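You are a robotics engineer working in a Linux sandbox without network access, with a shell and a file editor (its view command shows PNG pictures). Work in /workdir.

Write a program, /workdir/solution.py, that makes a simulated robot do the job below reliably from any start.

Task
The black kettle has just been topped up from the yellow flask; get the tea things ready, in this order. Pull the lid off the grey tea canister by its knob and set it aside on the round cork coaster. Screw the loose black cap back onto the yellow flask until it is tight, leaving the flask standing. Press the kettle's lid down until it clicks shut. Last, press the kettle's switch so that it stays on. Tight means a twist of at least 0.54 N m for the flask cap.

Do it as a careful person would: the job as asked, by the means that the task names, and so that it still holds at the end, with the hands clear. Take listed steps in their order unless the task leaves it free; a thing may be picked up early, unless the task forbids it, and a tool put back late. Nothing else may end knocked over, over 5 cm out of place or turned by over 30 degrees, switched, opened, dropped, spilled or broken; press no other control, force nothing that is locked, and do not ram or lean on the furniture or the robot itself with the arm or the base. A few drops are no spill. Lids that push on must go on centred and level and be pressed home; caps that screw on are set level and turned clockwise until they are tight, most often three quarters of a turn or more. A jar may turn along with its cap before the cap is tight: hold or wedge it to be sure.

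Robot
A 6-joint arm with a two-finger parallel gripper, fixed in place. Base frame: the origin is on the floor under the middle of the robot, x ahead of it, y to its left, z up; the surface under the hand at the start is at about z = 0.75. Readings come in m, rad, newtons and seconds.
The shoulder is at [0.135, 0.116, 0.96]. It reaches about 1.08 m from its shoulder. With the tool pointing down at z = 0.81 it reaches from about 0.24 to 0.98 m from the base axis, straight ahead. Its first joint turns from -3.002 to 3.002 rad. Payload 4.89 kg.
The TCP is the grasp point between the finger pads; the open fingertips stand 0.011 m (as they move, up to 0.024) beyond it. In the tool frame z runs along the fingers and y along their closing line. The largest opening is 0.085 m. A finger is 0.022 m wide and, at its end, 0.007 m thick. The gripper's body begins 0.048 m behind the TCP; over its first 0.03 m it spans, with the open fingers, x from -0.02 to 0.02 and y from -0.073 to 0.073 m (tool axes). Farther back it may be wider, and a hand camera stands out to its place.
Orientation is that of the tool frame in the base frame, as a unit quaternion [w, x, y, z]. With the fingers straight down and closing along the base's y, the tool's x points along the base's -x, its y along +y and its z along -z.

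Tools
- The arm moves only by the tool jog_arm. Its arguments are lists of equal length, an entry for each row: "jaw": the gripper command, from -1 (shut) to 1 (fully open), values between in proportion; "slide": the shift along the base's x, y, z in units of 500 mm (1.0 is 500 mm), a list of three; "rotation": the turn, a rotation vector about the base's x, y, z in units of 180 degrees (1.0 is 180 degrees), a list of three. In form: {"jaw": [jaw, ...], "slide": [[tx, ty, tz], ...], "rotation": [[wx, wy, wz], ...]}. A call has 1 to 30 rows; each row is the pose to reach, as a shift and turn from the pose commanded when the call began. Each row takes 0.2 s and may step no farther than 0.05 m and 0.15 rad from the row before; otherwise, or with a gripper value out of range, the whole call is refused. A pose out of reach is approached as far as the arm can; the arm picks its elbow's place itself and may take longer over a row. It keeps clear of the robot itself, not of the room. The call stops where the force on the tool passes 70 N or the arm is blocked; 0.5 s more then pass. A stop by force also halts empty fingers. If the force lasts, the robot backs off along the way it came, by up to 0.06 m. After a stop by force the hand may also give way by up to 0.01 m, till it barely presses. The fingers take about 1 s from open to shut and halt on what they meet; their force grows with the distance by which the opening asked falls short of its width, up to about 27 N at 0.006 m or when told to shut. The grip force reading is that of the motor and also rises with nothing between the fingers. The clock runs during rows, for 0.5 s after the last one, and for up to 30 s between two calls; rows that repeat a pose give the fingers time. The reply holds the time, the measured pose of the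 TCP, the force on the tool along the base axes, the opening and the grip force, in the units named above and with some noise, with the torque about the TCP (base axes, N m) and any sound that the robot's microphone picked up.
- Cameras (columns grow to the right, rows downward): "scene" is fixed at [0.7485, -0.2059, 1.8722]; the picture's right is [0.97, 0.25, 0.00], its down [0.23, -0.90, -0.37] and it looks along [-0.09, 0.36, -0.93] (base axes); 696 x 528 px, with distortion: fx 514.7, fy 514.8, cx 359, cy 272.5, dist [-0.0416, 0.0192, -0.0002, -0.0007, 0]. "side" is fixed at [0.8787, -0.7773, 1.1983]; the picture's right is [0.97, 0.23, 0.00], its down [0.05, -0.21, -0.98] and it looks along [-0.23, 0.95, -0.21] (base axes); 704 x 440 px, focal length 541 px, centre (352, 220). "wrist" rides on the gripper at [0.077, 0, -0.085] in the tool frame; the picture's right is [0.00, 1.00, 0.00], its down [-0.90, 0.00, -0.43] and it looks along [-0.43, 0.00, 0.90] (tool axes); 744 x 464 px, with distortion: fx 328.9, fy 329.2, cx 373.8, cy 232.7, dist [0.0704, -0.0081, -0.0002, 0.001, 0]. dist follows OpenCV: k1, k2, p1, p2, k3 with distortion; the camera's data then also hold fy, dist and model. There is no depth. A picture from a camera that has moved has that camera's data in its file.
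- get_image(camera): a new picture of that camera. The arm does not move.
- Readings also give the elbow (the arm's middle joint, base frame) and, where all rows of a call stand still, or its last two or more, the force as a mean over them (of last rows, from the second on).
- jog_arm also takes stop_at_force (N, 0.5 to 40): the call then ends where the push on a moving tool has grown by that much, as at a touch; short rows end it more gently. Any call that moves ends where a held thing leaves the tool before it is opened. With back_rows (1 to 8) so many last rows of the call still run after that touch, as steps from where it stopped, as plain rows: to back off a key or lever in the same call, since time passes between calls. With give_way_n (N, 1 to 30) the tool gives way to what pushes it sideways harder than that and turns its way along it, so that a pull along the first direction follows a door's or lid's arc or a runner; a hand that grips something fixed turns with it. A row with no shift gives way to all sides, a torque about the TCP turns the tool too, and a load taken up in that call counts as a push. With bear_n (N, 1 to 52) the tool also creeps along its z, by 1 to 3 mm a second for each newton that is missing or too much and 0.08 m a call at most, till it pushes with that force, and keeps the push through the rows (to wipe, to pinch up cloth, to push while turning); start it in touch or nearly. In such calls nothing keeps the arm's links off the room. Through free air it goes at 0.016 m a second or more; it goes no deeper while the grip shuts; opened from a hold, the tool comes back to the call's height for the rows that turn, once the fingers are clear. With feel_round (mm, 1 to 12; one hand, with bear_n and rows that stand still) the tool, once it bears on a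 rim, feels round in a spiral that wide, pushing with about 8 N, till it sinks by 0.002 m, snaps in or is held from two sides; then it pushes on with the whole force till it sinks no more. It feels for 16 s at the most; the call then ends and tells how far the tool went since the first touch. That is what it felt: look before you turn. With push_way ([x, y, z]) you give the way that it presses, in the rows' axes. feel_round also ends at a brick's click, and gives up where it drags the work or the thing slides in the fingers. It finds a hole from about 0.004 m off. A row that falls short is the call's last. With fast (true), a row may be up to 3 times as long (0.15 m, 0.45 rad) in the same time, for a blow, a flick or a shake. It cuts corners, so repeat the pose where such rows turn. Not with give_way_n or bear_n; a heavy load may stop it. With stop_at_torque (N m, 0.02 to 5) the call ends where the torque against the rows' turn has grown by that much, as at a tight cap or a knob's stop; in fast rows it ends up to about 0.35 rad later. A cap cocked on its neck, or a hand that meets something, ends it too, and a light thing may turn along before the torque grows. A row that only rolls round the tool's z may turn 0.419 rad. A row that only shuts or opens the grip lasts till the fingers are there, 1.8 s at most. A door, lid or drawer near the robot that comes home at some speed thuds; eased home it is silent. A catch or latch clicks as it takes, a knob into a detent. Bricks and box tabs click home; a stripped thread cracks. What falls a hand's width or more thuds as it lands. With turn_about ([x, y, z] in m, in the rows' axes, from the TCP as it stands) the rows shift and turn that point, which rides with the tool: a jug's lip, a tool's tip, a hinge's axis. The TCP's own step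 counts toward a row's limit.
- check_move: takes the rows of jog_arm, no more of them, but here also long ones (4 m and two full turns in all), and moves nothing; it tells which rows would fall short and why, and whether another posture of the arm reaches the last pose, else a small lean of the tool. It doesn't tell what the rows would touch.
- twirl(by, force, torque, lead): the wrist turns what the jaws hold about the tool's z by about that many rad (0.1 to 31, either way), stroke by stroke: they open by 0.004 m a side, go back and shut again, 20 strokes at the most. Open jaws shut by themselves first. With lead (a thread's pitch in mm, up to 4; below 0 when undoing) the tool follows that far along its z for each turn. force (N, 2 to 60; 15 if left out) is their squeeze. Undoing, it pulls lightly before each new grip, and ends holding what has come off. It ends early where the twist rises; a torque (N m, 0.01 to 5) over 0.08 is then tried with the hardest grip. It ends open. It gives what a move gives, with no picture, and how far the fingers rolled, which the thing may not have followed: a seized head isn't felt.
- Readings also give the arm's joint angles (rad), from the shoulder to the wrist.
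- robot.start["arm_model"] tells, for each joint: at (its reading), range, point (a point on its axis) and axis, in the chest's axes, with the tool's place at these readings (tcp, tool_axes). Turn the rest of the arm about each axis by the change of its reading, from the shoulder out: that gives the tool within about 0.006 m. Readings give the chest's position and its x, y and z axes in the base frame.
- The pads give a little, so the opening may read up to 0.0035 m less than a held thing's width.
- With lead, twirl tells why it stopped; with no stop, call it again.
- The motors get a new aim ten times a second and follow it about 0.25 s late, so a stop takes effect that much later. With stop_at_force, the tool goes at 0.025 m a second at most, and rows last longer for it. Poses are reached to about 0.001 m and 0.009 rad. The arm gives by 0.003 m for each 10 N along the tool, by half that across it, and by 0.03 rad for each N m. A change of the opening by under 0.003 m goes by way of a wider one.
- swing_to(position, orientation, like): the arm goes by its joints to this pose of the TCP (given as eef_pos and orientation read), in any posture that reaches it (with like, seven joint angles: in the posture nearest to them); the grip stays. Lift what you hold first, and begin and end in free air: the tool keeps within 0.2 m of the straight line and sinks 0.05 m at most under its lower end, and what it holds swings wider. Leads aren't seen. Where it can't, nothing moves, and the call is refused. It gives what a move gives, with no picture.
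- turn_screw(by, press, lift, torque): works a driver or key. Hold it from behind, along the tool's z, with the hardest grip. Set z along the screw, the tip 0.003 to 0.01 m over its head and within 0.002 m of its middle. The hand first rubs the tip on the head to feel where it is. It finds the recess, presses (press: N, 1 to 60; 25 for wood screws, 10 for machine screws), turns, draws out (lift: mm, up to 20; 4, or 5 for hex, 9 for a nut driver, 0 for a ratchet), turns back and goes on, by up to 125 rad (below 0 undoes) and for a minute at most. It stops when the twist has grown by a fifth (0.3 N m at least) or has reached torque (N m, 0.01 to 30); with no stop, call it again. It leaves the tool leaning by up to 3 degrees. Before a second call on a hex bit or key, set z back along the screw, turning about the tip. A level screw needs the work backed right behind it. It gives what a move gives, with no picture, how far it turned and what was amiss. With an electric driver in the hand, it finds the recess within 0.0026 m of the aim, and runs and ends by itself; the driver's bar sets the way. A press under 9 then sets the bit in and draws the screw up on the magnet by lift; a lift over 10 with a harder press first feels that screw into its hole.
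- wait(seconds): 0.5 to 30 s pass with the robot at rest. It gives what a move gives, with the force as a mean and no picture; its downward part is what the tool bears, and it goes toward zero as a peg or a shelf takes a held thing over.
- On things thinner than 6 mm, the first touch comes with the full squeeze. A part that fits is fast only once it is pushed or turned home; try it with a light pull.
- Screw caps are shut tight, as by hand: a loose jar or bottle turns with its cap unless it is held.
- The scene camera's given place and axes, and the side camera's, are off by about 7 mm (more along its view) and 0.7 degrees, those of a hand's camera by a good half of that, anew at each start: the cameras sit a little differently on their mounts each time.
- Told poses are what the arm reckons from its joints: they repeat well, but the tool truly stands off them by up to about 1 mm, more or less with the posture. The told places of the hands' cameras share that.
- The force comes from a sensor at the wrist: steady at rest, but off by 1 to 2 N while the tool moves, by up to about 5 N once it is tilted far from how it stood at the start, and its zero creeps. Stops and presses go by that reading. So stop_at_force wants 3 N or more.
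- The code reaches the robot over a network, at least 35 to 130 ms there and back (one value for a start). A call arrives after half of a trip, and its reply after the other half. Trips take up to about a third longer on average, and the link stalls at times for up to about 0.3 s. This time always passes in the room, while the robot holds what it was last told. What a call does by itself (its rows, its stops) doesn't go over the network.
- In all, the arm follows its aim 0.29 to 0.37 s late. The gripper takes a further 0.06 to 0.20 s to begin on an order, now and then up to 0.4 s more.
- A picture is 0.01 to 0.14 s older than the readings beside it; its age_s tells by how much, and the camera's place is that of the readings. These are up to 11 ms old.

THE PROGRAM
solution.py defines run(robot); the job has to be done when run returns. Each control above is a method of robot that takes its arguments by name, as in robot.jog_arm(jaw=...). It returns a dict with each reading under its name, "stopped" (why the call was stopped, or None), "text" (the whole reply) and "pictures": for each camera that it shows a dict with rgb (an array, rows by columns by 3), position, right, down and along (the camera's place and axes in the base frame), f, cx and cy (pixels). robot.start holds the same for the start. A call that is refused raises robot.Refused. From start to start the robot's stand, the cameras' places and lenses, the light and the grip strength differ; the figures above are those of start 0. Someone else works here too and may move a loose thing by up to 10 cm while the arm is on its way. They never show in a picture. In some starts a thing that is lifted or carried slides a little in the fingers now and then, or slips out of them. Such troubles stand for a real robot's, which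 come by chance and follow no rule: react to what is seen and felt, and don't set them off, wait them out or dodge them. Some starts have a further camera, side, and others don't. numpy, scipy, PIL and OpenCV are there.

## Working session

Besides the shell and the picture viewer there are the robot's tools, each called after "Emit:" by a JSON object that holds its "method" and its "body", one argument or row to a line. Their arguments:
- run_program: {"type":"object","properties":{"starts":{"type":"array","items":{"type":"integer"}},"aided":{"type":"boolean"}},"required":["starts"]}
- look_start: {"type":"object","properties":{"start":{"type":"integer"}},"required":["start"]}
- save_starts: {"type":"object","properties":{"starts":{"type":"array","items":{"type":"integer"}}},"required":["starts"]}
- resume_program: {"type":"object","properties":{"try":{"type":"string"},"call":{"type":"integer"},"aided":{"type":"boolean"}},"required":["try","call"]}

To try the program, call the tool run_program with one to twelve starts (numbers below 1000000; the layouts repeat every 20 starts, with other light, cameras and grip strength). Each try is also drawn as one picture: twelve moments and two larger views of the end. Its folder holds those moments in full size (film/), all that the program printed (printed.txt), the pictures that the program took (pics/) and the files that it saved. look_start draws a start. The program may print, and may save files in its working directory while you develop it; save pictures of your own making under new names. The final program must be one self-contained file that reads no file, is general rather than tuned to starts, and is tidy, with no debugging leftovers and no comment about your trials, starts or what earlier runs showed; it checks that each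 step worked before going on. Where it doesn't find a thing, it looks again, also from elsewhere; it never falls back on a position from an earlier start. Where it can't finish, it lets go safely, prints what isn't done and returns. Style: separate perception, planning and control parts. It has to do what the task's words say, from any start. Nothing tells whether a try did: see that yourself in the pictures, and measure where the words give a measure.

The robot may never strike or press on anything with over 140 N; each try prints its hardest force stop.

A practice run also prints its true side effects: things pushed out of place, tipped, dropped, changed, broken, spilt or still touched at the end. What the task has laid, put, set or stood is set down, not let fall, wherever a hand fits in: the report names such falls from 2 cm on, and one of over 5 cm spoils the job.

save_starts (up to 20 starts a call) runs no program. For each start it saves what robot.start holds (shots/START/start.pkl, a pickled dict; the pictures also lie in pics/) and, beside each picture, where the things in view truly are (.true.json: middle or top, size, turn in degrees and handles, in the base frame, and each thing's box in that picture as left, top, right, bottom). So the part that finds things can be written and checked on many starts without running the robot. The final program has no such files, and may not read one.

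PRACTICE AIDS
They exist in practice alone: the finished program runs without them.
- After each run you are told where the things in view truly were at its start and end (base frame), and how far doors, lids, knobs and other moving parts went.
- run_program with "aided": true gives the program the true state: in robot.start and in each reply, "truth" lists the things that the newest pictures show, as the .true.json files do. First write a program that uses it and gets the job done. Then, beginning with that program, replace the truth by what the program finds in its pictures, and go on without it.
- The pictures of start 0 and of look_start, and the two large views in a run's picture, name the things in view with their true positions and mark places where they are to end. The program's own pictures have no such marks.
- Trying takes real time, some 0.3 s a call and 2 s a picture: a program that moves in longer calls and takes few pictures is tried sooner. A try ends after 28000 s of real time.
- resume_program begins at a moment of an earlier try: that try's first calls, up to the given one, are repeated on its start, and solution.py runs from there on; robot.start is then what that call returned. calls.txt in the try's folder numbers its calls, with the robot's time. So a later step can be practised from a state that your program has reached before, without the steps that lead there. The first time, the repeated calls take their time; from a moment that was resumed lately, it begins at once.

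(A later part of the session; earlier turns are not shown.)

```bash
cd /workdir && cat src/p3_planning.py
```

```text
# ======================================================================================
# Planning
# ======================================================================================

KNOB_IN_TOOL = np.array([-0.002, 0.0, 0.016])   # where the pads hold the knob's head
KNOB_GAP = 0.044                                # opening on the way to and from the knob
KETTLE_LID_GAP = 0.044                          # fingertips on both sides of the lid's knob
CAP_TOP_GAP = 0.031                             # both fingertips inside the rim of the cap's top
CAP_BELOW_TCP = 0.0245                          # the held cap's foot, with the fingertips just above it
HOVER = 0.055                                   # height over a grasp from which the last look is taken


def beads(first, last, radius, count):
    """A row of spheres, each as x, y, z, radius."""
    return np.column_stack([np.linspace(first, last, count), np.full(count, radius)])


def placed(spheres, position, frame):
    """Spheres given in the tool frame, in the base frame."""
    return np.column_stack([position + spheres[:, :3] @ frame.T, spheres[:, 3]])


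def hand_spheres(gap):
    """Spheres that enclose the fingers, gripper, camera and flange, in the tool frame."""
    half, tip, share = gap / 2, fingertip_reach(gap), gap / MAX_GAP
    parts = [beads((0, 0, -0.068), (0, 0, -0.100), 0.026, 3),
             beads((0, 0, -0.120), (0, 0, -0.275), 0.039, 10),
             beads((0.040, 0, -0.125), (0.070, 0, -0.110), 0.012, 3),
             beads((0.083, 0, -0.101), (0.083, 0, -0.101), 0.022, 1)]
    for side in (1, -1):
        knuckle = (0, side * (0.051 + 0.008 * share), -0.068 - 0.018 * share)
        parts += [beads((x, side * (half + 0.005), tip - 0.0055),
                        (x, side * (half + 0.007), tip - 0.040), 0.0055, 6) for x in (-0.006, 0.006)]
        parts += [beads((0, side * (half + 0.014), tip - 0.047), knuckle, 0.015, 5),
                  beads(knuckle, (0, side * 0.030, -0.085), 0.016, 3),
                  beads((-0.046, side * 0.008, -0.092), (-0.046, side * 0.008, -0.118), 0.012, 3),
                  beads((0.027, side * 0.008, -0.108), (0.027, side * 0.008, -0.120), 0.012, 2)]
    return np.vstack(parts)


def disc_spheres(middle, radius, thickness):
    """Spheres that fill a level disc."""
    angles, rim = np.linspace(0, 2 * np.pi, 20, endpoint=False), radius - thickness / 2
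    centres = [middle + share * rim * level_direction(angle) for share, angle in product((0.2, 0.6, 1.0), angles)]
    return np.column_stack([centres, np.full(len(centres), thickness / 2 + 0.002)])


def lid_spheres(foot):
    return disc_spheres(foot + 0.012 * UP, LID_RADIUS, 0.024)


def knob_pose(foot, frame):
    """The pose of a hand that holds the lid by its knob."""
    return foot + KNOB_LEVEL * UP - frame @ KNOB_IN_TOOL, frame


@dataclass
class LidMove:
    """The hand frames that take the lid and put it down, and where its foot is to rest."""
    take: np.ndarray
    put: np.ndarray
    rest: np.ndarray


class ArmModel:
    """Kinematics and bulk of the arm."""

    SHOULDER, ELBOW, WRIST_PITCH, WRIST_ROLL = 1, 2, 3, 5
    LIMIT_MARGIN = 0.07
    WRIST_TO_TCP = 0.242

    def __init__(self, start):
        model = start["arm_model"]
        chest, axes = np.array(start["chest position"]), np.array(start["chest axes"])
        self.moving = [i for i, (low, high) in enumerate(model["range"]) if high > low]
        self.home = np.array(model["at"])[self.moving]
        self.limits = np.array(model["range"])[self.moving].T
        self.points = chest + np.array(model["point"])[self.moving] @ axes
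        self.axes = np.array(model["axis"])[self.moving] @ axes
        self.axes /= np.linalg.norm(self.axes, axis=1, keepdims=True)
        self.tcp = chest + np.array(model["tcp"]) @ axes
        self.frame = Rotation.from_matrix((np.array(model["tool_axes"]) @ axes).T).as_matrix()
        self._hands = {}

    def forward(self, joints):
        """The TCP, the tool frame, and a point and a direction for each joint's axis."""
        frame, shift, points, axes = np.eye(3), np.zeros(3), [], []
        turns = rotation(self.axes * (joints - self.home)[:, None])
        for point, axis, turn in zip(self.points, self.axes, turns):
            points.append(frame @ point + shift)
            axes.append(frame @ axis)
            shift = shift + frame @ (point - turn @ point)
            frame = frame @ turn
        return frame @ self.tcp + shift, frame @ self.frame, np.array(points), np.array(axes)

    def solve(self, position, frame, seed=None):
        """Joint angles for a pose, or None. With a seed, those that follow on from it."""
        joints = np.array([bearing(position), 0.6, 1.2, 1.8, np.pi / 2, 0.0]) if seed is None else seed.copy()
        if seed is None:
            _, now, _, axes = self.forward(joints)
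            joints[self.WRIST_ROLL] = rotation_between(now, frame) @ axes[self.WRIST_ROLL]
        stretched = 0
        for _ in range(25):
            tcp, now, points, axes = self.forward(joints)
            error = np.concatenate([position - tcp, 0.3 * rotation_between(now, frame)])
            if np.abs(error).max() < 1e-4:
                break
            jacobian = np.vstack([np.cross(axes, tcp - points).T, 0.3 * axes.T])
            step = jacobian.T @ np.linalg.solve(jacobian @ jacobian.T + 1e-6 * np.eye(6), error)
            joints += step * min(1.0, 0.5 / np.abs(step).max())
            if joints[self.ELBOW] < self.limits[0, self.ELBOW]:
                joints[self.ELBOW] = self.limits[0, self.ELBOW]
                stretched += 1
                if stretched > 2:
                    return None
        else:
            return None
        if seed is None:
            joints[self.WRIST_ROLL] = (joints[self.WRIST_ROLL] + np.pi) % (2 * np.pi) - np.pi
        within = (joints > self.limits[0] + self.LIMIT_MARGIN) & (joints < self.limits[1] - self.LIMIT_MARGIN)
        return joints if within.all() else None

    def rising(self, joints, z, straight):
        """Postures that take the TCP up to z, the tool frame kept.

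        If straight, it goes straight up as far as it can; the rest is a swing at the shoulder.
        """
        postures = [joints]
        tcp, frame, _, _ = self.forward(joints)
        for height in np.arange(tcp[2] + 0.02, z, 0.02) if straight else ():
            higher = self.solve(at_height(tcp, height), frame, postures[-1])
            if higher is None:
                break
            postures.append(higher)
        swung = postures[-1].copy()
        for _ in range(40):
            if self.forward(swung)[0][2] >= z:
                break
            swung[[self.SHOULDER, self.WRIST_PITCH]] -= 0.02
        return postures + [swung]

    def spheres(self, joints, gap, load=None):
        """Spheres that enclose the arm, the hand and a load (spheres in the tool frame)."""
        tcp, frame, points, axes = self.forward(joints)
        key = round(gap, 3)
        if key not in self._hands:
            self._hands[key] = hand_spheres(key)
        hand = self._hands[key] if load is None else np.vstack([self._hands[key], load])

        def across(index, offset):
            side = axes[self.SHOULDER]
            return points[index] + side * (offset - (points[index] - points[0]) @ side)

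        return np.vstack([placed(hand, tcp, frame),
                          beads(points[4] - 0.03 * axes[4], tcp - self.WRIST_TO_TCP * frame[:, 2], 0.042, 6),
                          beads(across(3, -0.02), points[4], 0.042, 6),
                          beads(across(2, 0.007), across(3, 0.007), 0.042, 14),
                          beads(across(2, 0.0), across(2, 0.16), 0.062, 4),
                          beads(across(1, 0.138), across(2, 0.138), 0.055, 10)])


def columns_of(name, place):
    """A thing as upright cylinders on the table, each as x, y, radius, top."""
    shapes = {"flask": [((0, 0), FLASK_RADIUS, 0.195), ((0, 0), CAP_RADIUS, FLASK_HEIGHT + 0.004)],
              "canister": [((0, 0), CANISTER_RADIUS, CANISTER_HEIGHT)],
              "lid": [((0, 0), LID_RADIUS, 0.024), ((0, 0), KNOB_RADIUS, LID_HEIGHT)],
              "cap": [((0, 0), CAP_RADIUS, CAP_HEIGHT)],
              "coaster": [((0, 0), COASTER_RADIUS, COASTER_HEIGHT)],
              "kettle": [((0, 0), 0.090, 0.023), ((0, 0), 0.078, 0.12), ((0, 0), 0.070, 0.228),
                         ((-0.06, 0), 0.02, 0.215), ((-0.012, 0), 0.014, 0.245),
                         ((0.095, 0), 0.018, 0.205), ((0.125, 0), 0.018, 0.205)],
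              "open kettle lid": [((0.062, y), 0.026, 0.34) for y in (-0.045, -0.015, 0.015, 0.045)]}
    shapes["capped flask"] = shapes["flask"]
    return [(*place.point((*offset, 0))[:2], radius, place.foot[2] + top)
            for offset, radius, top in shapes[name]]


class Planner:
    """Chooses hand poses and paths that keep the arm clear of the things found so far."""

    ROOMY = 0.03
    LEAST_ROOM = 0.002

    def __init__(self, model, places):
        self.model = model
        self.places = places

    def obstacles(self, without=()):
        columns = [column for name, place in self.places.items() if name not in without
                   for column in columns_of(name, place)]
        return np.array(columns).reshape(-1, 4)

    def room_of(self, spheres, obstacles):
        """The least distance between spheres and obstacles, up to ROOMY."""
        x, y, z, radius = spheres.T[:, :, None]
        beside = np.hypot(x - obstacles[:, 0], y - obstacles[:, 1]) - obstacles[:, 2]
        above = z - obstacles[:, 3]
        distance = (np.hypot(np.maximum(beside, 0), np.maximum(above, 0))
                    + np.minimum(np.maximum(beside, above), 0) - radius)
        return distance.min(initial=self.ROOMY)

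    def room(self, joints, gap, obstacles, load=None):
        return self.room_of(self.model.spheres(joints, gap, load), obstacles)

    def room_along(self, poses, gap, obstacles, floor=-np.inf):
        """The least room on straight lines through these poses; -inf if out of reach."""
        joints = self.model.solve(*poses[0])
        if joints is None:
            return -np.inf
        least = self.room(joints, gap, obstacles)
        for (first, frame), (last, last_frame) in zip(poses, poses[1:]):
            turn = rotation_between(frame, last_frame)
            count = int(np.linalg.norm(last - first) / 0.025 + np.linalg.norm(turn) / 0.15) + 1
            for share in np.arange(1, count + 1) / count:
                if least < floor:
                    return least
                joints = self.model.solve(first + share * (last - first), rotation(share * turn) @ frame, joints)
                if joints is None:
                    return -np.inf
                least = min(least, self.room(joints, gap, obstacles))
        return least

    def transit(self, joints, position, frame, gap, load=None):
        """Poses that lead up from a posture, over the things in between and down to a pose."""
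        obstacles, goal = self.obstacles(), self.model.solve(position, frame)
        if goal is None:
            raise Setback("a pose is out of reach")
        room_here, room_there = (self.room(end, gap, obstacles, load) for end in (joints, goal))
        if room_there < -0.005:
            raise Setback("something stands where the hand has to go")
        wanted = min(0.025, room_here - 0.002, room_there - 0.002)
        options = []
        for z, straight in product(SAFE_Z + np.array([0.0, 0.06, 0.12, 0.18, 0.26]), (False, True)):
            corners = self.model.rising(joints, z, straight) + self.model.rising(goal, z, straight)[::-1]
            path = np.vstack([np.linspace(first, last, int(np.abs(last - first).max() / 0.03) + 2)
                              for first, last in zip(corners, corners[1:])])
            options.append((min(self.room(posture, gap, obstacles, load) for posture in path), path))
            if options[-1][0] >= wanted:
                break
        least, path = max(options, key=lambda option: option[0])
        if least < min(wanted, self.LEAST_ROOM):
            raise Setback("there is no clear way for the arm")
        return [self.model.forward(posture)[:2] for posture in path[1:-1]] + [(position, frame)]

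    def view(self, target, stances, distance, aside, gap):
        """A clear pose at a safe height that shows the target from at least this distance.

        It is taken in the first of the stances (the hand's lean and roll, in degrees) from which
        no taller thing hides the target, else in that from which it is least hidden.
        aside is the slope by which the target lies to the right in the picture.
        """
        ray = np.array([-0.32, aside, 0.95]) / np.hypot(1, aside)
        obstacles = self.obstacles()
        taller = obstacles[obstacles[:, 3] > target[2] + 0.05]
        options = []
        for extra, stance in product((0.0, 0.06, 0.14), stances):
            frame = hand_frame(bearing(target), *np.radians(stance))
            position = target - frame @ (CAMERA_IN_TOOL + distance * ray)
            position -= frame @ ray * (extra + max(SAFE_Z - position[2], 0) / -(frame @ ray)[2])
            joints = self.model.solve(position, frame)
            if joints is None or self.room(joints, gap, obstacles) < 0.02:
                continue
            sight_cone = np.linspace([*position + frame @ CAMERA_IN_TOOL, 0.0], [*target, 0.045], 15)
            openness = self.room_of(sight_cone, taller)
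            if openness > 0:
                return position, frame
            options.append((openness - 0.05 * extra, position, frame))
        if not options:
            raise Setback("the hand has no room to look")
        return max(options, key=lambda option: option[0])[1:]

    def lid_way(self, lid, move):
        """The hand's poses from its grip on the knob to where the lid is at rest."""
        canister, rest = self.places["canister"].foot, move.rest
        passing = min(level_distance(foot, canister) for foot in np.linspace(lid.foot, rest, 12))
        crossing = passing < LID_RADIUS + CANISTER_RADIUS + 0.003
        carry_z = (TABLE_Z + CANISTER_HEIGHT if crossing else rest[2]) + 0.018
        drawn_in = np.clip(level_distance(rest, canister) - 0.118, 0, 0.012) * level_direction(bearing(rest))
        feet = [lid.foot, at_height(lid.foot, carry_z), at_height(rest - drawn_in, carry_z),
                at_height(rest, min(carry_z, rest[2] + 0.08)), rest]
        return [knob_pose(foot, frame) for foot, frame in zip(feet, [move.take] * 2 + [move.put] * 3)]

    def lid_rests(self, coaster, obstacles):
        """Ways to put the lid on the coaster, best first, each as the hand's room, a cost, frame and foot.

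        The lid's skirt is wider than the coaster: dead centred it would go round the cork
        and stand on the table, so it is set a little to one side, where the cork bears it.
        """
        outward, hand, options = bearing(coaster.foot), hand_spheres(KNOB_GAP), []
        for shift, side in product((0.012, 0.018, 0.026), np.radians([0, 50, -50, 100, -100, 150, -150])):
            rest = coaster.foot - shift * level_direction(outward + side) + COASTER_HEIGHT * UP
            if self.room_of(lid_spheres(rest), obstacles) < self.LEAST_ROOM:
                continue
            for lean, swing in product(np.radians(np.arange(22, 52, 2)), np.radians(np.arange(-54, 55, 3))):
                frame = hand_frame(outward + swing, lean, np.pi)
                room = self.room_of(placed(hand, *knob_pose(rest - 0.003 * UP, frame)), obstacles)
                cost = 0.004 * lean + 0.001 * abs(swing) + 0.0002 * abs(side) + 0.7 * shift
                options.append((min(room, 0.015), cost, frame, rest))
        return sorted(options, key=lambda option: option[1] - option[0])

    def lid_move(self, lid, coaster):
        """The move with the most room that takes the lid to the coaster."""
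        obstacles = self.obstacles(without=("lid", "coaster"))
        best, best_score = None, -np.inf
        for room_at_rest, cost, put, rest in self.lid_rests(coaster, obstacles):
            floor = max(best_score + cost, -0.003)
            if room_at_rest <= floor:
                continue
            descent = [knob_pose(rest - 0.003 * UP, put), *self.lid_way(lid, LidMove(put, put, rest))[-2:-4:-1]]
            room_at_rest = min(room_at_rest, self.room_along(descent, KNOB_GAP, obstacles, floor))
            for turn in np.radians([0, 25, -25, 50, -50, 75, -75]):
                turn_cost = cost + 0.005 * abs(turn)
                floor = max(best_score + turn_cost, -0.003)
                if room_at_rest <= floor:
                    break
                move = LidMove(rotation(turn * UP) @ put, put, rest)
                way = [knob_pose(lid.foot + HOVER * UP, move.take), *self.lid_way(lid, move)[:3]]
                room = min(room_at_rest, self.room_along(way, KNOB_GAP, obstacles, floor))
                if room > floor:
                    best, best_score = move, room - turn_cost
        if best is None:
            raise Setback("the hand has no room to take the lid to the coaster")
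        return best

    def cap_frame(self, cap):
        """The upright hand frame with the most room round the cap, the wrist rather wound back."""
        obstacles, hand = self.obstacles(without=("cap", "coaster")), hand_spheres(MAX_GAP)
        position = cap.foot + CAP_BELOW_TCP * UP
        options = []
        for roll in np.radians(np.arange(-160, 171, 10)):
            frame = hand_frame(bearing(position), 0, roll)
            room = self.room_along([(position, frame), (at_height(position, SAFE_Z), frame)], MAX_GAP, obstacles)
            hand_room = self.room_of(placed(hand, position, frame), obstacles)
            options.append((room + hand_room - 0.001 * roll, room, frame))
        _, room, frame = max(options, key=lambda option: option[0])
        if room < self.LEAST_ROOM:
            raise Setback("the hand has no room to take the cap")
        return frame

    def wound_back(self, position):
        """The upright hand frame at this place that leaves the wrist the longest clockwise turn."""
        frame = hand_frame(bearing(position))
        joints = self.model.solve(position, frame)
        if joints is None:
            raise Setback("the flask is out of reach")
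        roll = self.model.limits[0, ArmModel.WRIST_ROLL] + 0.3 - joints[ArmModel.WRIST_ROLL]
        return frame @ rotation([0, 0, roll])

    @staticmethod
    def kettle_view(kettle):
        """A pose over the kettle's open lid from which the switch shows against the table."""
        return kettle.point([0.02, -0.12, 0.44]), hand_frame(kettle.yaw)

    @staticmethod
    def kettle_lid_sweep(kettle):
        """The hand frame and the TCP's arc that takes two fingertips down over the kettle's lid."""
        arc = []
        for angle in np.radians(np.linspace(98, 8, 16)):
            along = np.array([-np.cos(angle), 0, np.sin(angle)])
            outside = np.array([np.sin(angle), 0, np.cos(angle)])
            corner = KETTLE_HINGE + 0.086 * along + 0.014 * outside
            arc.append(kettle.point(corner + [0.011, 0, fingertip_reach(KETTLE_LID_GAP)]))
        return hand_frame(kettle.yaw), arc

    def switch_press(self, kettle):
        """The hand frame with the most room at the switch, and the TCP's way to just over it."""
        obstacles, paddle = self.obstacles(), kettle.point(KETTLE_SWITCH)
        inward, tall = bearing(kettle.foot - paddle), obstacles[obstacles[:, 3] > paddle[2] + 0.1]
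        options = []
        for lean, swing in product(np.radians([10, 15, 20, 25]), np.radians([0, 15, -15, 30, -30, 45])):
            frame = hand_frame(inward + swing, lean)
            touch = paddle - fingertip_reach(0) * frame[:, 2] + 0.011 * np.sin(lean) * UP
            touch -= 0.008 * level_direction(inward + swing)
            way = [touch + 0.012 * UP - 0.2 * frame[:, 2], touch + 0.012 * UP]
            room = self.room_along([(position, frame) for position in (*way, touch - 0.012 * UP)], 0.0, tall)
            options.append((room - 0.004 * abs(swing) - 0.004 * lean, room, frame, way))
        _, room, frame, way = max(options, key=lambda option: option[0])
        if room < self.LEAST_ROOM:
            raise Setback("the hand has no room at the kettle's switch")
        return frame, way
```

```bash
cd /workdir && cat src/p4_control.py
```

```text
# ======================================================================================
# Control
# ======================================================================================

class Arm:
    """Moves the arm and keeps its latest readings."""

    ROWS_PER_CALL = 30
    SIDEWAYS_GIVE = 0.00017     # m per N

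    def __init__(self, robot, model):
        self.robot = robot
        self.model = model
        self.reading = robot.start
        self.opening = min(self.gap, MAX_GAP)
        self.sounds = []

    @property
    def position(self):
        return np.array(self.reading["eef_pos"])

    @property
    def frame(self):
        w, x, y, z = self.reading["orientation"]
        return Rotation.from_quat([x, y, z, w]).as_matrix()

    @property
    def joints(self):
        return np.array(self.reading["joint angles"])[self.model.moving]

    @property
    def gap(self):
        return self.reading["finger_gap"]

    @property
    def twist(self):
        """The torque on the tool against a clockwise turn, as seen from above."""
        return self.reading["moment"][2]

    @property
    def stopped(self):
        return self.reading["stopped"]

    @property
    def roll_left(self):
        """How far the wrist can still turn clockwise."""
        return self.model.limits[1, ArmModel.WRIST_ROLL] - self.joints[ArmModel.WRIST_ROLL]

    def heard(self, sound):
        return any(sound in line for line in self.sounds)

    def _jog(self, shifts, turns, **options):
        self.reading = self.robot.jog_arm(jaw=[2 * self.opening / MAX_GAP - 1] * len(shifts),
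                                          slide=(np.asarray(shifts) / 0.5).tolist(),
                                          rotation=(np.asarray(turns) / np.pi).tolist(), **options)
        self.sounds += [line for line in self.reading["text"].splitlines() if line.startswith("heard")]

    def shift(self, by, rows, turn=0.0, **options):
        """Shift, and turn clockwise, from the commanded pose. True if nothing stopped it."""
        shares = np.arange(1, rows + 1)[:, None] / rows
        self._jog(shares * np.asarray(by, float), shares * -turn * UP, **options)
        return not self.stopped

    def bear_down(self, force, rows, turn=0.0, **options):
        """Press down and turn clockwise, yielding to the sideways push that would rock the work."""
        sideways = at_height(self.reading["contact_force"], 0)
        return self.shift(self.SIDEWAYS_GIVE * sideways, rows, turn, bear_n=force, **options)

    def set_gap(self, gap):
        self.opening = gap
        self.shift(np.zeros(3), 1)

    def grip(self):
        self.opening = 0.0
        self.shift(np.zeros(3), 2)

    def holds(self, width):
        return self.opening == 0 and abs(self.gap - width) < 0.004

    def follow(self, poses, step=0.04, **options):
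        """Go through these poses, easing in and out. True if the last one was reached."""
        positions = np.array([self.position] + [position for position, _ in poses])
        frames = [self.frame] + [frame for _, frame in poses]
        turns = [rotation_between(first, last) for first, last in zip(frames, frames[1:])]
        lengths = np.maximum(np.linalg.norm(np.diff(positions, axis=0), axis=1) / step,
                             np.linalg.norm(turns, axis=1) / 0.125) + 1e-9
        marks = np.concatenate([[0], np.cumsum(lengths)])
        paces = np.ones(int(marks[-1]) + 2)
        paces[[0, -1]] = 0.5
        rows = []
        for mark in np.cumsum(paces) / paces.sum() * marks[-1]:
            i = min(np.searchsorted(marks, mark) - 1, len(turns) - 1)
            share = (mark - marks[i]) / lengths[i]
            rows.append((positions[i] + share * (positions[i + 1] - positions[i]),
                         rotation(share * turns[i]) @ frames[i]))
        origin, base = positions[0], frames[0]
        for begin in range(0, len(rows), 22):
            batch = rows[begin:begin + 22]
            self._jog([position - origin for position, _ in batch],
                      [rotation_between(base, frame) for _, frame in batch], **options)
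            if self.stopped:
                return False
            origin, base = batch[-1]
        return self.is_at(*poses[-1], tolerance=0.008)

    def is_at(self, position, frame, tolerance):
        return (np.linalg.norm(position - self.position) < tolerance
                and np.linalg.norm(rotation_between(self.frame, frame)) < 10 * tolerance)

    def reach(self, poses, step=0.04, **options):
        """Go through poses that ought to be free."""
        if not self.follow(poses, step, **options):
            raise Setback(f"the arm {self.stopped.split(';')[0] if self.stopped else 'fell short'}")

    def settle(self, position, frame):
        """Go straight to a pose in free air and trim off what is left of the error."""
        for _ in range(3):
            if not self.is_at(position, frame, tolerance=0.0008):
                self.reach([(position, frame)], step=0.02)

    def lower_to_touch(self, depth, force=4):
        """Sink slowly by up to depth. True if the tool met something."""
        self.shift(-depth * UP, min(self.ROWS_PER_CALL, int(depth / 0.002) + 1), stop_at_force=force)
        return bool(self.stopped) and "force" in self.stopped

    def back_off(self, by):
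        """Draw back from the commanded pose, going on if the easing load cuts the call short."""
        goal, frame = self.position + by, self.frame
        if not self.shift(by, min(self.ROWS_PER_CALL, int(np.linalg.norm(by) / 0.015) + 2)):
            self.reach([(goal, frame)], step=0.02)
```

```bash
cd /workdir && cat src/p5_task.py; cat dev/build.sh; cat dev/plan_test.py; cat dev/mod.py
```

```text
# ======================================================================================
# The job
# ======================================================================================

LID_ON_CANISTER = TABLE_Z + CANISTER_HEIGHT - LID_SKIRT
LID_SET_DOWN = TABLE_Z + COASTER_HEIGHT / 2
TIGHT_TWIST = 0.54              # N m
SCREWING_PUSH = 20              # N
TIGHTENING_PUSH = 52            # N
TRIES = 5


def is_set_down(lid):
    return lid.foot[2] < TABLE_Z + CANISTER_HEIGHT / 2


class Workspace:
    """Keeps track of where things are, and takes the hand among them."""

    FROM_ABOVE = [(25, 165), (25, -165), (35, 165), (45, 165), (25, 120), (0, -165), (0, -90), (0, 90), (0, 0)]
    OVER_FLASK = [(25, 120), (25, -120), (0, 0)]

    def __init__(self, robot):
        self.robot = robot
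        self.model = ArmModel(robot.start)
        self.arm = Arm(robot, self.model)
        self.places = {}
        self.planner = Planner(self.model, self.places)
        self.mount = None

    def travel(self, position, frame, load=None):
        """Go to a pose by a clear way, feeling for the unexpected on the last way down."""
        poses = self.planner.transit(self.arm.joints, position, frame, self.arm.gap, load)
        high = max((i for i, (spot, _) in enumerate(poses) if spot[2] > SAFE_Z - 0.005), default=0) + 1
        self.arm.reach(poses[:high])
        if poses[high:]:
            self.arm.reach(poses[high:], step=0.012, stop_at_force=10)

    def picture(self, camera):
        data = self.robot.get_image(camera=camera)["pictures"][camera]
        mount = self.mount if camera == "wrist" and self.mount is not None else np.zeros(6)
        return Picture(data, self.model.spheres(self.arm.joints, self.arm.gap), mount)

    def levels(self, name):
        """The heights at which a thing's foot may be."""
        if name != "lid":
            return [TABLE_Z]
        return [LID_ON_CANISTER, LID_SET_DOWN] if "lid" in self.places else [LID_ON_CANISTER]

    def overviews(self):
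        """Pictures of the whole table, from one place after another."""
        yield self.picture("scene")
        for heading in (-0.7, 0.3):
            self.travel(0.45 * level_direction(heading) + (TABLE_Z + 0.5) * UP, hand_frame(heading))
            yield self.picture("scene")
        for heading, (distance, lean, roll) in product((0.3, -0.2), ((0.55, 0, 0), (0.8, 0.4, 2.7))):
            self.travel(distance * level_direction(heading) + (TABLE_Z + 0.47) * UP, hand_frame(heading, lean, roll))
            yield self.picture("wrist")

    def find(self, names, overviews):
        """Find roughly where things are, anywhere within the arm's reach."""
        missing = set(names)
        zone = [spot for spot in product(np.arange(0.40, 1.2, 0.15), np.arange(-0.45, 0.5, 0.15))
                if np.hypot(*spot) < 1.17]
        for picture in overviews:
            for name in sorted(missing):
                spots = [at_height(spot, z) for spot, z in product(zone, self.levels(name))]
                score, place = search(picture, LOOKS[name], spots, 0.08)
                if score > LOOKS[name].least_score:
                    self.places[name] = place
                    missing.remove(name)
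            if not missing:
                return
        raise Setback("could not find the " + " or the ".join(sorted(missing)))

    def sight(self, name, picture):
        """Measure a thing near its last known place in a hand camera's picture. True if it shows."""
        look, levels = LOOKS[name], self.levels(name)
        if name == "coaster":
            picture = picture.behind(lid_spheres(self.places["lid"].foot))
        place = locate(picture, look, [at_height(self.places[name].foot, z) for z in levels],
                       free_height=name == "lid" or self.mount is None)
        if place is None:
            return False
        if name == "lid":
            for z in levels:
                if abs(place.foot[2] - z) < 0.011:
                    place, _ = fit_outline(picture, look, Place(at_height(place.foot, z)))
            if not is_set_down(place):
                self.places["canister"] = Place(at_height(place.foot, TABLE_Z))
        self.places[name] = place
        return True

    def measure(self, name, pose_for, load=None):
        """Look at a thing from the safe pose that suits its place, and follow it if it has moved.

        Gives the picture in which it stood where expected.
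        """
        overviews, sidestep = self.overviews(), np.zeros(3)
        for attempt in range(8):
            expected = self.places[name]
            self.travel(*pose_for(Place(expected.foot + sidestep, expected.yaw)), load)
            picture = self.picture("wrist")
            if not self.sight(name, picture):
                self.find([name], overviews)
                sidestep = 0.03 * level_direction(2.4 * attempt)
            elif level_distance(self.places[name].foot, expected.foot) < 0.04:
                return picture
        raise Setback(f"could not get a steady look at the {name}")

    def inspect(self, name, stances=FROM_ABOVE, distance=0.2, aside=0.0):
        return self.measure(name, lambda place: self.planner.view(
            place.foot + LOOKS[name].level * UP, stances, distance, aside, self.arm.gap))

    def confirm(self, name, position, frame):
        """Take a last close look at a thing that is about to be gripped."""
        expected = self.places[name]
        self.travel(position, frame)
        picture = self.picture("wrist")
        if not self.sight(name, picture) or np.linalg.norm(self.places[name].foot - expected.foot) > 0.012:
            raise Setback(f"the {name} is no longer where it was")
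        return picture

    def calibrate(self):
        """Find how the hand camera sits on its mount by looking at the flask's mouth from all round."""
        views = [(-135, 0.26, 0.2), (-45, 0.15, 0.2), (45, 0.26, -0.2), (135, 0.15, -0.2)]
        sightings = {}
        for roll, distance, aside in views + views[-2::-1] + views[1:]:
            picture = self.inspect("flask", [(0, roll), (20, roll)], distance, aside)
            sightings[roll] = picture, self.places["flask"].foot + FLASK_HEIGHT * UP
            if len(sightings) == len(views):
                mount, mouth, error = fit_mount(sightings.values(), TABLE_Z + FLASK_HEIGHT)
                if error < 0.0015:
                    self.mount, self.places["flask"] = mount, Place(at_height(mouth, TABLE_Z))
                    return
        raise Setback("the hand camera's views do not agree")


@dataclass
class Grasp:
    """A thing in the hand: its width, its bulk in the tool frame, and the pose it was taken in."""
    width: float
    load: np.ndarray
    position: np.ndarray
    frame: np.ndarray


class TeaThings:
    """The steps of the job. Each can be tried again from wherever a setback has left things."""

    def __init__(self, robot):
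        self.space = Workspace(robot)
        self.arm, self.planner, self.places = self.space.arm, self.space.planner, self.space.places
        self.grasp = None
        self.cap_grasp = None

    def steps(self):
        return [("finding the things", self.get_bearings),
                ("setting the canister's lid on the coaster", self.move_lid),
                ("screwing the cap onto the flask", self.screw_on_cap),
                ("tightening the cap", self.tighten_cap),
                ("shutting the kettle's lid", self.shut_kettle),
                ("switching the kettle on", self.switch_on)]

    def get_bearings(self):
        self.space.find(["flask", "cap", "lid", "coaster", "kettle"], self.space.overviews())
        self.places["canister"] = Place(at_height(self.places["lid"].foot, TABLE_Z))
        self.places["open kettle lid"] = self.places["kettle"]
        self.space.calibrate()

    # Taking hold and letting go

    def close_on(self, name, width, position, frame):
        """Come straight down on a thing and grip it."""
        arm = self.arm
        arm.settle(at_height(position, arm.position[2]), frame)
        arm.reach([(position, frame)], step=0.005, stop_at_force=5)
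        arm.settle(position, frame)
        arm.grip()
        if not arm.holds(width):
            raise Setback(f"the fingers missed the {name}")

    def take(self, name, grasp):
        """Grip a thing and ease it up."""
        self.close_on(name, grasp.width, grasp.position, grasp.frame)
        self.grasp = grasp
        self.arm.shift(0.012 * UP, 6)
        self.check_hold(name)

    def check_hold(self, name):
        if not self.arm.holds(self.grasp.width):
            raise Setback(f"the {name} slipped out of the fingers")

    def let_go(self):
        self.grasp = None
        self.arm.set_gap(min(self.arm.gap + 0.023, MAX_GAP))

    def withdraw(self):
        """Put back what the hand holds, and leave it empty at a safe height."""
        arm, grasp = self.arm, self.grasp
        if grasp is not None and arm.holds(grasp.width):
            self.space.travel(grasp.position + 0.03 * UP, grasp.frame, grasp.load)
            arm.lower_to_touch(0.04)
        self.let_go()
        if arm.position[2] < SAFE_Z:
            arm.back_off(min(SAFE_Z - arm.position[2], 0.1) * UP)

    # The canister's lid

    def move_lid(self):
        if not self.lid_is_on_coaster():
            self.carry_lid()
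            if not self.lid_is_on_coaster():
                raise Setback("the lid lies beside the coaster")

    def lid_is_on_coaster(self):
        picture = self.space.inspect("lid")
        lid = self.places["lid"]
        if is_set_down(lid) and level_distance(lid.foot, self.places["coaster"].foot) < LID_RADIUS:
            self.space.sight("coaster", picture)
        else:
            self.space.inspect("coaster")
        return is_set_down(lid) and level_distance(lid.foot, self.places["coaster"].foot) < 0.032

    def carry_lid(self):
        arm, space, planner = self.arm, self.space, self.planner
        coaster = self.places["coaster"]
        move = planner.lid_move(self.places["lid"], coaster)
        arm.set_gap(KNOB_GAP)
        picture = space.confirm("lid", *knob_pose(self.places["lid"].foot + HOVER * UP, move.take))
        if space.sight("coaster", picture) and level_distance(self.places["coaster"].foot, coaster.foot) > 0.008:
            raise Setback("the coaster is no longer where it was")
        grip, *carry, _ = planner.lid_way(self.places["lid"], move)
        load = lid_spheres(-KNOB_LEVEL * UP)
        load[:, :3] = KNOB_IN_TOOL + load[:, :3] @ move.take
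        self.take("lid", Grasp(2 * KNOB_RADIUS, load, *grip))
        arm.reach(carry, step=0.015)
        self.check_hold("lid")
        just_over = knob_pose(move.rest + 0.015 * UP, move.put)
        arm.reach([just_over], step=0.006, stop_at_force=5)
        arm.settle(*just_over)
        if not arm.lower_to_touch(0.03):
            raise Setback("the lid met nothing to rest on")
        self.let_go()
        self.places["lid"] = Place(at_height(move.rest, LID_SET_DOWN))
        arm.reach(carry[:0:-1], step=0.02)

    # The flask's cap

    def screw_on_cap(self):
        arm = self.arm
        if "capped flask" in self.places:
            return
        arm.set_gap(MAX_GAP)
        if self.cap_grasp is not None and self.cap_lies_on_neck():
            self.grip_cap_on_neck()
            axis = np.zeros(3)
        else:
            self.fetch_cap()
            axis = self.seat_cap()
        arm.bear_down(SCREWING_PUSH, 4)
        seated_z = arm.position[2]
        turned = self.turn_till_snug(axis)
        if seated_z - arm.position[2] < 0.001 and turned < np.pi:
            arm.bear_down(5, 30, turn=-min(turned + 0.2, np.pi))
            arm.back_off(0.04 * UP)
            raise Setback("the cap binds on the neck")
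        self.let_go()
        del self.places["cap"]
        self.places["capped flask"] = self.places.pop("flask")
        arm.back_off(0.04 * UP)

    def cap_lies_on_neck(self):
        """Whether a cap that slipped out of the fingers has come down on the flask."""
        space, foot = self.space, self.places["flask"].foot
        space.travel(*self.planner.view(foot + FLASK_HEIGHT * UP, Workspace.OVER_FLASK, 0.2, 0.0, self.arm.gap))
        place = locate(space.picture("wrist"), LOOKS["capped flask"], [foot])
        if place is not None:
            self.places["flask"] = place
        return place is not None

    def grip_cap_on_neck(self):
        position = self.places["flask"].foot + (CAP_SEAT + CAP_BELOW_TCP) * UP
        frame = self.planner.wound_back(position)
        self.space.travel(at_height(position, SAFE_Z), frame)
        self.close_on("cap", 2 * CAP_RADIUS, position, frame)
        self.grasp = self.cap_grasp

    def fetch_cap(self):
        space = self.space
        space.sight("flask", space.inspect("cap"))
        frame = self.planner.cap_frame(self.places["cap"])
        space.confirm("cap", self.places["cap"].foot + (CAP_BELOW_TCP + HOVER) * UP, frame)
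        load = disc_spheres([0, 0, CAP_BELOW_TCP - CAP_HEIGHT / 2], CAP_RADIUS, CAP_HEIGHT)
        self.cap_grasp = Grasp(2 * CAP_RADIUS, load, self.places["cap"].foot + CAP_BELOW_TCP * UP, frame)
        self.take("cap", self.cap_grasp)

    def cap_in_hand(self):
        """The held cap's foot as seen from the TCP, with the hand upright."""
        self.check_hold("cap")
        expected = -CAP_BELOW_TCP * UP
        place, share = fit_outline(self.space.picture("wrist"), LOOKS["cap"], Place(self.arm.position + expected), True)
        offset = place.foot - self.arm.position
        if share < 0.6 or level_distance(offset, expected) > 0.005 or abs(offset[2] - expected[2]) > 0.006:
            raise Setback("the cap has slid in the fingers")
        return offset

    def seat_cap(self):
        """Lay the held cap over the flask's neck. Gives the way from the TCP to the cap's axis."""
        arm = self.arm

        def beside_mouth(flask):
            over = at_height(flask.foot, SAFE_Z + 0.012)
            frame = self.planner.wound_back(over)
            return over - 0.05 * frame[:, 0], frame

        for _ in range(3):
            self.space.measure("flask", beside_mouth, self.grasp.load)
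            seat = self.places["flask"].foot + CAP_SEAT * UP
            _, frame = beside_mouth(self.places["flask"])
            arm.reach([(at_height(seat, SAFE_Z), frame)], step=0.02)
            offset = self.cap_in_hand()
            arm.settle(at_height(seat - offset, SAFE_Z - 0.008), frame)
            seated_z = (seat - offset)[2]
            if arm.lower_to_touch(arm.position[2] - seated_z + 0.008) and abs(arm.position[2] - seated_z) < 0.005:
                return at_height(offset, 0)
            arm.back_off((SAFE_Z - arm.position[2]) * UP)
            self.check_hold("cap")
        raise Setback("the cap does not go over the neck")

    def turn_till_snug(self, axis):
        """Screw the gripped cap down, bearing on it to keep the flask still. Gives the turn made."""
        arm, idle, turned = self.arm, self.arm.twist, 0.0
        while not arm.stopped and arm.twist < idle + 0.15 and turned < 4 * np.pi:
            if arm.roll_left < 0.75:
                self.regrip_cap(axis)
                axis = np.zeros(3)
            roll_left, frame = arm.roll_left, arm.frame
            arm.bear_down(SCREWING_PUSH, 6, turn=0.6, stop_at_torque=0.11, turn_about=axis.tolist())
            turned += roll_left - arm.roll_left
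            axis = arm.frame @ frame.T @ axis
        return turned

    def regrip_cap(self, axis):
        """Wind the wrist back round the cap that sits on the neck."""
        arm = self.arm
        arm.set_gap(2 * CAP_RADIUS + 0.02)
        arm.shift(axis, 10, turn=-np.pi)
        arm.grip()
        self.check_hold("cap")
        arm.bear_down(SCREWING_PUSH, 4)

    def tighten_cap(self):
        """Twist the cap by its top, bearing down hard so that the table holds the flask.

        Gripped by its sides the cap would slide in the fingers under such a push.
        """
        arm = self.arm
        arm.set_gap(CAP_TOP_GAP)
        self.space.inspect("capped flask", Workspace.OVER_FLASK)
        top = self.places["capped flask"].foot + (CAP_HOME + CAP_HEIGHT + fingertip_reach(CAP_TOP_GAP)) * UP
        frame = hand_frame(bearing(top))
        self.space.travel(at_height(top, SAFE_Z), frame)
        arm.settle(top + 0.012 * UP, frame)
        unloaded = arm.twist
        if not arm.lower_to_touch(0.02):
            raise Setback("the fingertips did not meet the cap")
        unloaded = (unloaded + arm.twist) / 2
        for rows in (10, 3, 3):
            arm.bear_down(TIGHTENING_PUSH, rows)
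        twists = [0.0]
        while twists[-1] < TIGHT_TWIST + 0.1 and sum(twist > 0.25 for twist in twists) < 7 and len(twists) < 30:
            arm.bear_down(TIGHTENING_PUSH, 2, turn=0.07)
            twists.append(arm.twist - unloaded)
        screwed_down = abs(arm.position[2] - top[2]) < 0.004
        arm.back_off(0.05 * UP)
        if max(twists) < TIGHT_TWIST + 0.04:
            raise Setback(f"the cap took a twist of only {max(twists):.2f} N m")
        if not screwed_down:
            raise Setback("the cap is not down on the neck")

    # The kettle

    def look_at_kettle(self):
        picture = self.space.measure("kettle", self.planner.kettle_view)
        if "open kettle lid" in self.places:
            self.places["open kettle lid"] = self.places["kettle"]
        return picture

    def shut_kettle(self):
        arm = self.arm
        arm.set_gap(KETTLE_LID_GAP)
        self.look_at_kettle()
        frame, arc = self.planner.kettle_lid_sweep(self.places["kettle"])
        self.space.travel(arc[0] + 0.07 * UP, frame)
        arm.follow([(position, frame) for position in arc], step=0.005, stop_at_force=12)
        touched = arm.lower_to_touch(0.035, force=12 if arm.heard("click") else 25)
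        height = arm.position[2] - fingertip_reach(KETTLE_LID_GAP) - TABLE_Z
        arm.back_off(0.08 * UP)
        if not touched or abs(height - KETTLE_LID_TOP) > 0.006:
            raise Setback("the kettle's lid did not come down under the fingertips")
        if not arm.heard("click"):
            raise Setback("the kettle's lid did not click")
        del self.places["open kettle lid"]

    def switch_on(self):
        arm = self.arm
        arm.set_gap(0.0)
        if lamp_is_lit(self.look_at_kettle(), self.places["kettle"]):
            return
        frame, (high, low) = self.planner.switch_press(self.places["kettle"])
        self.space.travel(high, frame)
        if arm.follow([(low, frame)], step=0.012, stop_at_force=8):
            arm.settle(low, frame)
            arm.lower_to_touch(0.032, force=8)
            arm.back_off(low - arm.position)
        arm.reach([(high, frame)], step=0.02)
        if not lamp_is_lit(self.look_at_kettle(), self.places["kettle"]):
            raise Setback("the lamp in the kettle's switch is not lit")


def persist(robot, job, step):
    """Try a step till it works. Gives what stood in its way if it never does, else None."""
    job.arm.sounds.clear()
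    trouble = None
    for _ in range(TRIES):
        try:
            step()
            return None
        except (Setback, robot.Refused) as setback:
            trouble = setback
        try:
            job.withdraw()
        except (Setback, robot.Refused):
            continue
    return trouble


def run(robot):
    job = TeaThings(robot)
    steps = job.steps()
    for index, (_, step) in enumerate(steps):
        trouble = persist(robot, job, step)
        if trouble is not None:
            print(f"Stopped: {trouble}. Not done: " + "; ".join(title for title, _ in steps[index:]) + ".")
            return
    print("The tea things are ready.")
cd /workdir
if [ "$1" = final ]; then cat src/p[1-5]*.py > solution.py; else cat src/p[1-5]*.py dev/hooks.py > solution.py; fi
python3 -c "import ast;ast.parse(open('solution.py').read())"
import sys; sys.path.insert(0,'dev')
from mod import *
import pickle,time,collections
s=pickle.load(open('shots/0/start.pkl','rb')); m=ArmModel(s)
rng=np.random.default_rng(int(sys.argv[1])); N=int(sys.argv[2])
R=dict(flask=.038,canister=.056,cap=.028,coaster=.05,kettle=.09)
def play(P,verbose=False):
    pl=Planner(m,P); st={'j':m.home.copy()}
    def go(pos,fr,gap,load=None):
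        pl.transit(st['j'],pos,fr,gap,load); st['j']=m.solve(pos,fr)
    def insp(n,stances=Workspace.FROM_ABOVE,gap=.085,d=.2,a=0):
        st['at']='view '+n
        p,f=pl.view(P[n].foot+LOOKS[n].level*UP,stances,d,a,gap); go(p,f,gap)
        if verbose and n=='cap': print('  ',n,p.round(3),'lean',np.degrees(np.arccos(-f[2,2])).round(),'roll',np.degrees(st['j'][5]).round())
    try:
        for roll,d,a in [(-135, 0.26, 0.2), (-45, 0.15, 0.2), (45, 0.26, -0.2), (135, 0.15, -0.2)]: insp('flask',[(0,roll),(20,roll)],d=d,a=a)
        insp('lid'); insp('coaster')
        st['at']='lid_move'; t0=time.time(); mv=pl.lid_move(P['lid'],P['coaster']); way=pl.lid_way(P['lid'],mv); rest=mv.rest
        if verbose: print('   move',[(np.degrees(bearing(f[:,2])).round(),np.degrees(np.arccos(-f[2,2])).round()) for f in (mv.take,mv.put)],(rest-P['coaster'].foot).round(3),round(time.time()-t0,1))
        st['at']='to lid'; go(way[0][0]+HOVER*UP,mv.take,KNOB_GAP)
        st['j']=m.solve(*way[-3]); P['lid']=Place(at_height(rest,LID_SET_DOWN)); insp('lid',gap=KNOB_GAP)
        insp('cap'); st['at']='cap_frame'; f=pl.cap_frame(P['cap'])
        st['at']='to cap'; go(P['cap'].foot+(CAP_BELOW_TCP+HOVER)*UP,f,MAX_GAP)
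        st['j']=m.solve(P['cap'].foot+(CAP_BELOW_TCP+.012)*UP,f); load=disc_spheres([0, 0, CAP_BELOW_TCP - CAP_HEIGHT / 2], CAP_RADIUS, CAP_HEIGHT)
        over=at_height(P['flask'].foot,SAFE_Z+.012); st['at']='wound'; f=pl.wound_back(over); st['at']='to flask'; go(over-.05*f[:,0],f,.056,load)
        st['j']=m.solve(over,hand_frame(bearing(over))); del P['cap']; P['capped flask']=P.pop('flask'); insp('capped flask',[(25, 120), (25, -120), (0, 0)],.03)
        st['at']='top'; go(at_height(over,SAFE_Z),hand_frame(bearing(over)),.03)
        st['at']='kettle view'; go(*pl.kettle_view(P['kettle']),.044); f,arc=pl.kettle_lid_sweep(P['kettle']); st['at']='sweep'; go(arc[0]+.07*UP,f,.044)
        del P['open kettle lid']; st['j']=m.solve(arc[-1]+.06*UP,f); st['at']='kv2'; go(*pl.kettle_view(P['kettle']),0.)
        st['at']='switch'; f,(hi,lo)=pl.switch_press(P['kettle']); go(hi,f,0.)
    except Setback as e: return st['at']+': '+str(e)
offs=([0,0,0],[-.05,0,0],[-.1,0,0],[-.1,-.05,0])
def layout(o):
    P={k:Place(np.array(v)+o) for k,v in dict(flask=(.65,-.08,.75),canister=(.95,-.08,.75),lid=(.95,-.08,.871),cap=(.77,-.16,.75),coaster=(1.1,-.1,.75),kettle=(.582,.33,.75)).items()}
    P['open kettle lid']=P['kettle']; return P
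if N==0:
    for o in offs: t=time.time(); print(o,play(layout(o),True),round(time.time()-t,1))
cnt=collections.Counter()
for i in range(N):
    o=offs[rng.integers(4)]; P=layout(o); n=rng.choice(sys.argv[3:] or ['flask','canister','cap','coaster']); late=n=='late'; n='coaster' if late else n; old=P['coaster'].foot
    while True:
        d=rng.uniform(.03,.1)*level_direction(rng.uniform(0,6.283)); p=P[n].foot+d
        if all(level_distance(p,P[k].foot)>R[n]+R[k]+.01 for k in R if k!=n) and p[1]-o[1]>-.25+R[n]: break
    P[n]=Place(p)
    if late: P['lid']=Place(old+[-.008,-.009,.003])
    if n=='canister': P['lid']=Place(at_height(p,.871))
    t=time.time(); r=play(P); cnt[str(n),bool(r)]+=1
    if r: print(o[:2],n,(d[:2]*100).round(),r,round(time.time()-t))
print(sorted(cnt.items()))
import os
_d=os.path.dirname(os.path.dirname(os.path.abspath(__file__)))
import glob as _g
exec(compile(''.join(open(f).read() for f in sorted(_g.glob(_d+'/src/p*.py'))),'all','exec'))
```

```bash
cd /workdir && ls runs/025_start23 runs/025_start23/pics | head -40; grep -h "kettle" runs/025_start*/log.txt | grep "search" | awk '{print $2,$4,$5,$6,$7,$8,$9,$10}' | head -80; cat dev/hooks.py
```

```text
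runs/025_start23:
calls.txt
film
film.png
log.txt
pics
printed.txt
shots.pkl
solution.py

runs/025_start23/pics:
000_scene.json
000_scene.png
000_side.json
000_side.png
000_wrist.json
000_wrist.png
001_scene.json
001_scene.png
004_wrist.json
004_wrist.png
006_wrist.json
006_wrist.png
009_wrist.json
009_wrist.png
011_wrist.json
011_wrist.png
014_wrist.json
014_wrist.png
016_wrist.json
016_wrist.png
025_wrist.json
025_wrist.png
043_wrist.json
043_wrist.png
047_wrist.json
047_wrist.png
052_wrist.json
052_wrist.png
057_wrist.json
0.56 [0.58 0.344 0.75 ] yaw 0.0 err
0.39 [0.58 0.324 0.75 ] yaw 0.0 err
0.49 [0.5828 0.3301 0.75 ] yaw 0.0 err
0.48 [0.5832 0.3297 0.75 ] yaw 0.0 err
0.58 [0.48 0.344 0.75 ] yaw 0.0 err
0.41 [0.48 0.324 0.75 ] yaw 0.0 err
0.49 [0.4834 0.3304 0.75 ] yaw 0.0 err
0.48 [0.4829 0.3303 0.75 ] yaw 0.0 err
0.66 [0.502 0.28 0.75 ] yaw 0.0 err
0.43 [0.482 0.272 0.75 ] yaw 6.0 err
0.46 [0.4832 0.2775 0.75 ] yaw 0.0 err
0.48 [0.4837 0.2806 0.75 ] yaw 0.0 err
0.53 [ 0.308 -0.04 0.75 ] yaw 162.0
0.56 [0.576 0.338 0.75 ] yaw 0.0 err
0.41 [0.58 0.322 0.75 ] yaw 6.0 err
0.49 [0.5824 0.3301 0.75 ] yaw 0.0 err
0.48 [0.5824 0.33 0.75 ] yaw 0.0 err
0.36 [0.472 0.328 0.75 ] yaw 0.0 err
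0.46 [0.48 0.324 0.75 ] yaw 0.0 err
0.49 [0.4831 0.33 0.75 ] yaw 0.0 err
0.48 [0.4827 0.3299 0.75 ] yaw 0.0 err
0.48 [0.494 0.272 0.75 ] yaw 0.0 err
0.43 [0.478 0.272 0.75 ] yaw 6.0 err
0.47 [0.4832 0.2786 0.75 ] yaw 0.0 err
0.48 [0.4836 0.2817 0.75 ] yaw 0.0 err
0.56 [0.538 0.34 0.75 ] yaw 0.0 err
0.42 [0.53 0.324 0.75 ] yaw 0.0 err
0.49 [0.5331 0.3304 0.75 ] yaw 0.0 err
0.49 [0.5334 0.3302 0.75 ] yaw 0.0 err
0.54 [0.59 0.336 0.75 ] yaw 0.0 err
0.41 [0.578 0.32 0.75 ] yaw 6.0 err
0.48 [0.5827 0.3296 0.75 ] yaw 0.0 err
0.47 [0.583 0.3297 0.75 ] yaw 0.0 err
0.46 [0.47 0.324 0.75 ] yaw 0.0 err
0.44 [0.478 0.32 0.75 ] yaw 6.0 err
0.46 [0.4816 0.3307 0.75 ] yaw 0.0 err
0.44 [0.4816 0.3302 0.75 ] yaw 0.0 err
0.58 [0.478 0.288 0.75 ] yaw 0.0 err
0.42 [0.478 0.268 0.75 ] yaw 6.0 err
0.48 [0.4828 0.279 0.75 ] yaw 0.0 err
0.47 [0.4823 0.2784 0.75 ] yaw 0.0 err
0.52 [0.514 0.328 0.75 ] yaw 0.0 err
0.43 [0.526 0.324 0.75 ] yaw 0.0 err
0.49 [0.5307 0.329 0.75 ] yaw 0.0 err
0.48 [0.531 0.3293 0.75 ] yaw 0.0 err


# ---- debugging hooks (never in the final program) ----
import pickle as _pickle, time as _time, traceback as _tb
_LOG = []
_SHOTS = []
_TN = {'capped flask': 'yellow flask', 'flask': 'yellow flask', 'cap': 'flask cap', 'lid': 'lid', 'coaster': 'coaster', 'open kettle': 'kettle', 'kettle': 'kettle'}


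class _Spy:
    def __init__(s, robot):
        s.r = robot; s.start = robot.start; s.Refused = robot.Refused; s.n = 0; s.last = robot.start; s.truth = {}; s.t = 0
        s.see(robot.start)

    def see(s, reply):
        for t in reply.get('truth', []):
            old = s.truth.get(t['name'])
            if t['name'] not in ('cigarette butt', 'mug') and 'centre' in t and old and not (t['name'] in ('flask cap', 'lid') and np.linalg.norm(np.subtract(t['centre'], reply.get('eef_pos', 9))) < 0.05) and np.linalg.norm(np.subtract(old['centre'], t['centre'])) > 0.004:
                _LOG.append(f"      truth {t['name']} {old['centre']} -> {t['centre']} tilt {t.get('tilt')}")
            s.truth[t['name']] = t

    def jog_arm(s, **k):
        s.n += 1
        r = s.last = s.r.jog_arm(**k)
        who = [f.name for f in _tb.extract_stack()[-7:-1] if f.name not in ('_jog', 'shift', 'follow', 'run', '_run')]
        extra = [l[:110] for l in r['text'].splitlines() if l.startswith('heard')]
        _LOG.append(f"{s.n:3d} t{r['time']:.0f} {'/'.join(who[-3:])} n{len(k['jaw'])} p{r['eef_pos']} F{r['contact_force']} M{r['moment']} g{r['finger_gap']} {(r['stopped'] or '')[:70]} {extra or ''}")
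        s.see(r)
        if 'truth' in r:
            for t in r['truth']:
                if t['name'] in ('flask cap', 'lid') and np.linalg.norm(np.subtract(t['centre'], r['eef_pos'])) < 0.05:
                    w, x, y, z = r['orientation']; R = Rotation.from_quat([x, y, z, w]).as_matrix()
                    f = s.truth.get('yellow flask', {})
                    _LOG.append(f"      in hand {t['name']} {((np.subtract(t['centre'], r['eef_pos']) @ R) * 1000).round(1)} tilt {t['tilt']} yaw {t['yaw']} flask {f.get('centre')} {f.get('yaw')} rel {(t['yaw'] - f.get('yaw', 0)) % 360}")
        return r

    def get_image(s, **k):
        s.n += 1
        r = s.r.get_image(**k)
        s.see(r)
        r['arm'] = {a: b for a, b in s.last.items() if a not in ('pictures', 'truth', 'arm_model')}
        r['n'] = s.n
        _SHOTS.append(r)
        _LOG.append(f"{s.n:3d} picture {k['camera']}")
        return r


_run = run


def run(robot):
    spy = _Spy(robot)
    g = globals()

    def wrap(name, tell):
        f = g[name]

        def w(*a, **k):
            r = f(*a, **k); _LOG.append('      ' + tell(a, k, r)); return r
        g[name] = w

    def err(look, place):
        name = next((n for n, l in LOOKS.items() if l is look), '?')
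        t = spy.truth.get(_TN.get(name))
        e = ((place.foot[:2] - t['centre'][:2]) * 1000).round(1) if t and 'kettle' not in name else ''
        if _SHOTS: _SHOTS[-1].setdefault('fits', []).append((name, place.foot, place.yaw))
        return f"{name} {place.foot.round(4)} yaw {np.degrees(place.yaw):.1f} err {e}"
    wrap('search', lambda a, k, r: f"search {r[0]:.2f} " + err(a[1], r[1]))
    wrap('fit_outline', lambda a, k, r: f"fit {r[1]:.2f} " + err(a[1], r[0]))
    wrap('fit_mount', lambda a, k, r: (_SHOTS[-1].update(mount=r[0]), f"mount {(r[0] * 1000).round(1)} mouth {r[1].round(4)} worst {r[2] * 1000:.2f}")[1])
    init = Setback.__init__
    Setback.__init__ = lambda s, *a: (init(s, *a), _LOG.append(f'!!!!! {a}'), print('setback', spy.n, *a))[0]
    t0 = _time.time()
    try:
        _run(spy)
    finally:
        open('log.txt', 'w').write('\n'.join(_LOG) + '\n')
        _pickle.dump((robot.start, _SHOTS), open('shots.pkl', 'wb'))
        print('calls', spy.n, 'sim', spy.last['time'], 'real', round(_time.time() - t0))
```

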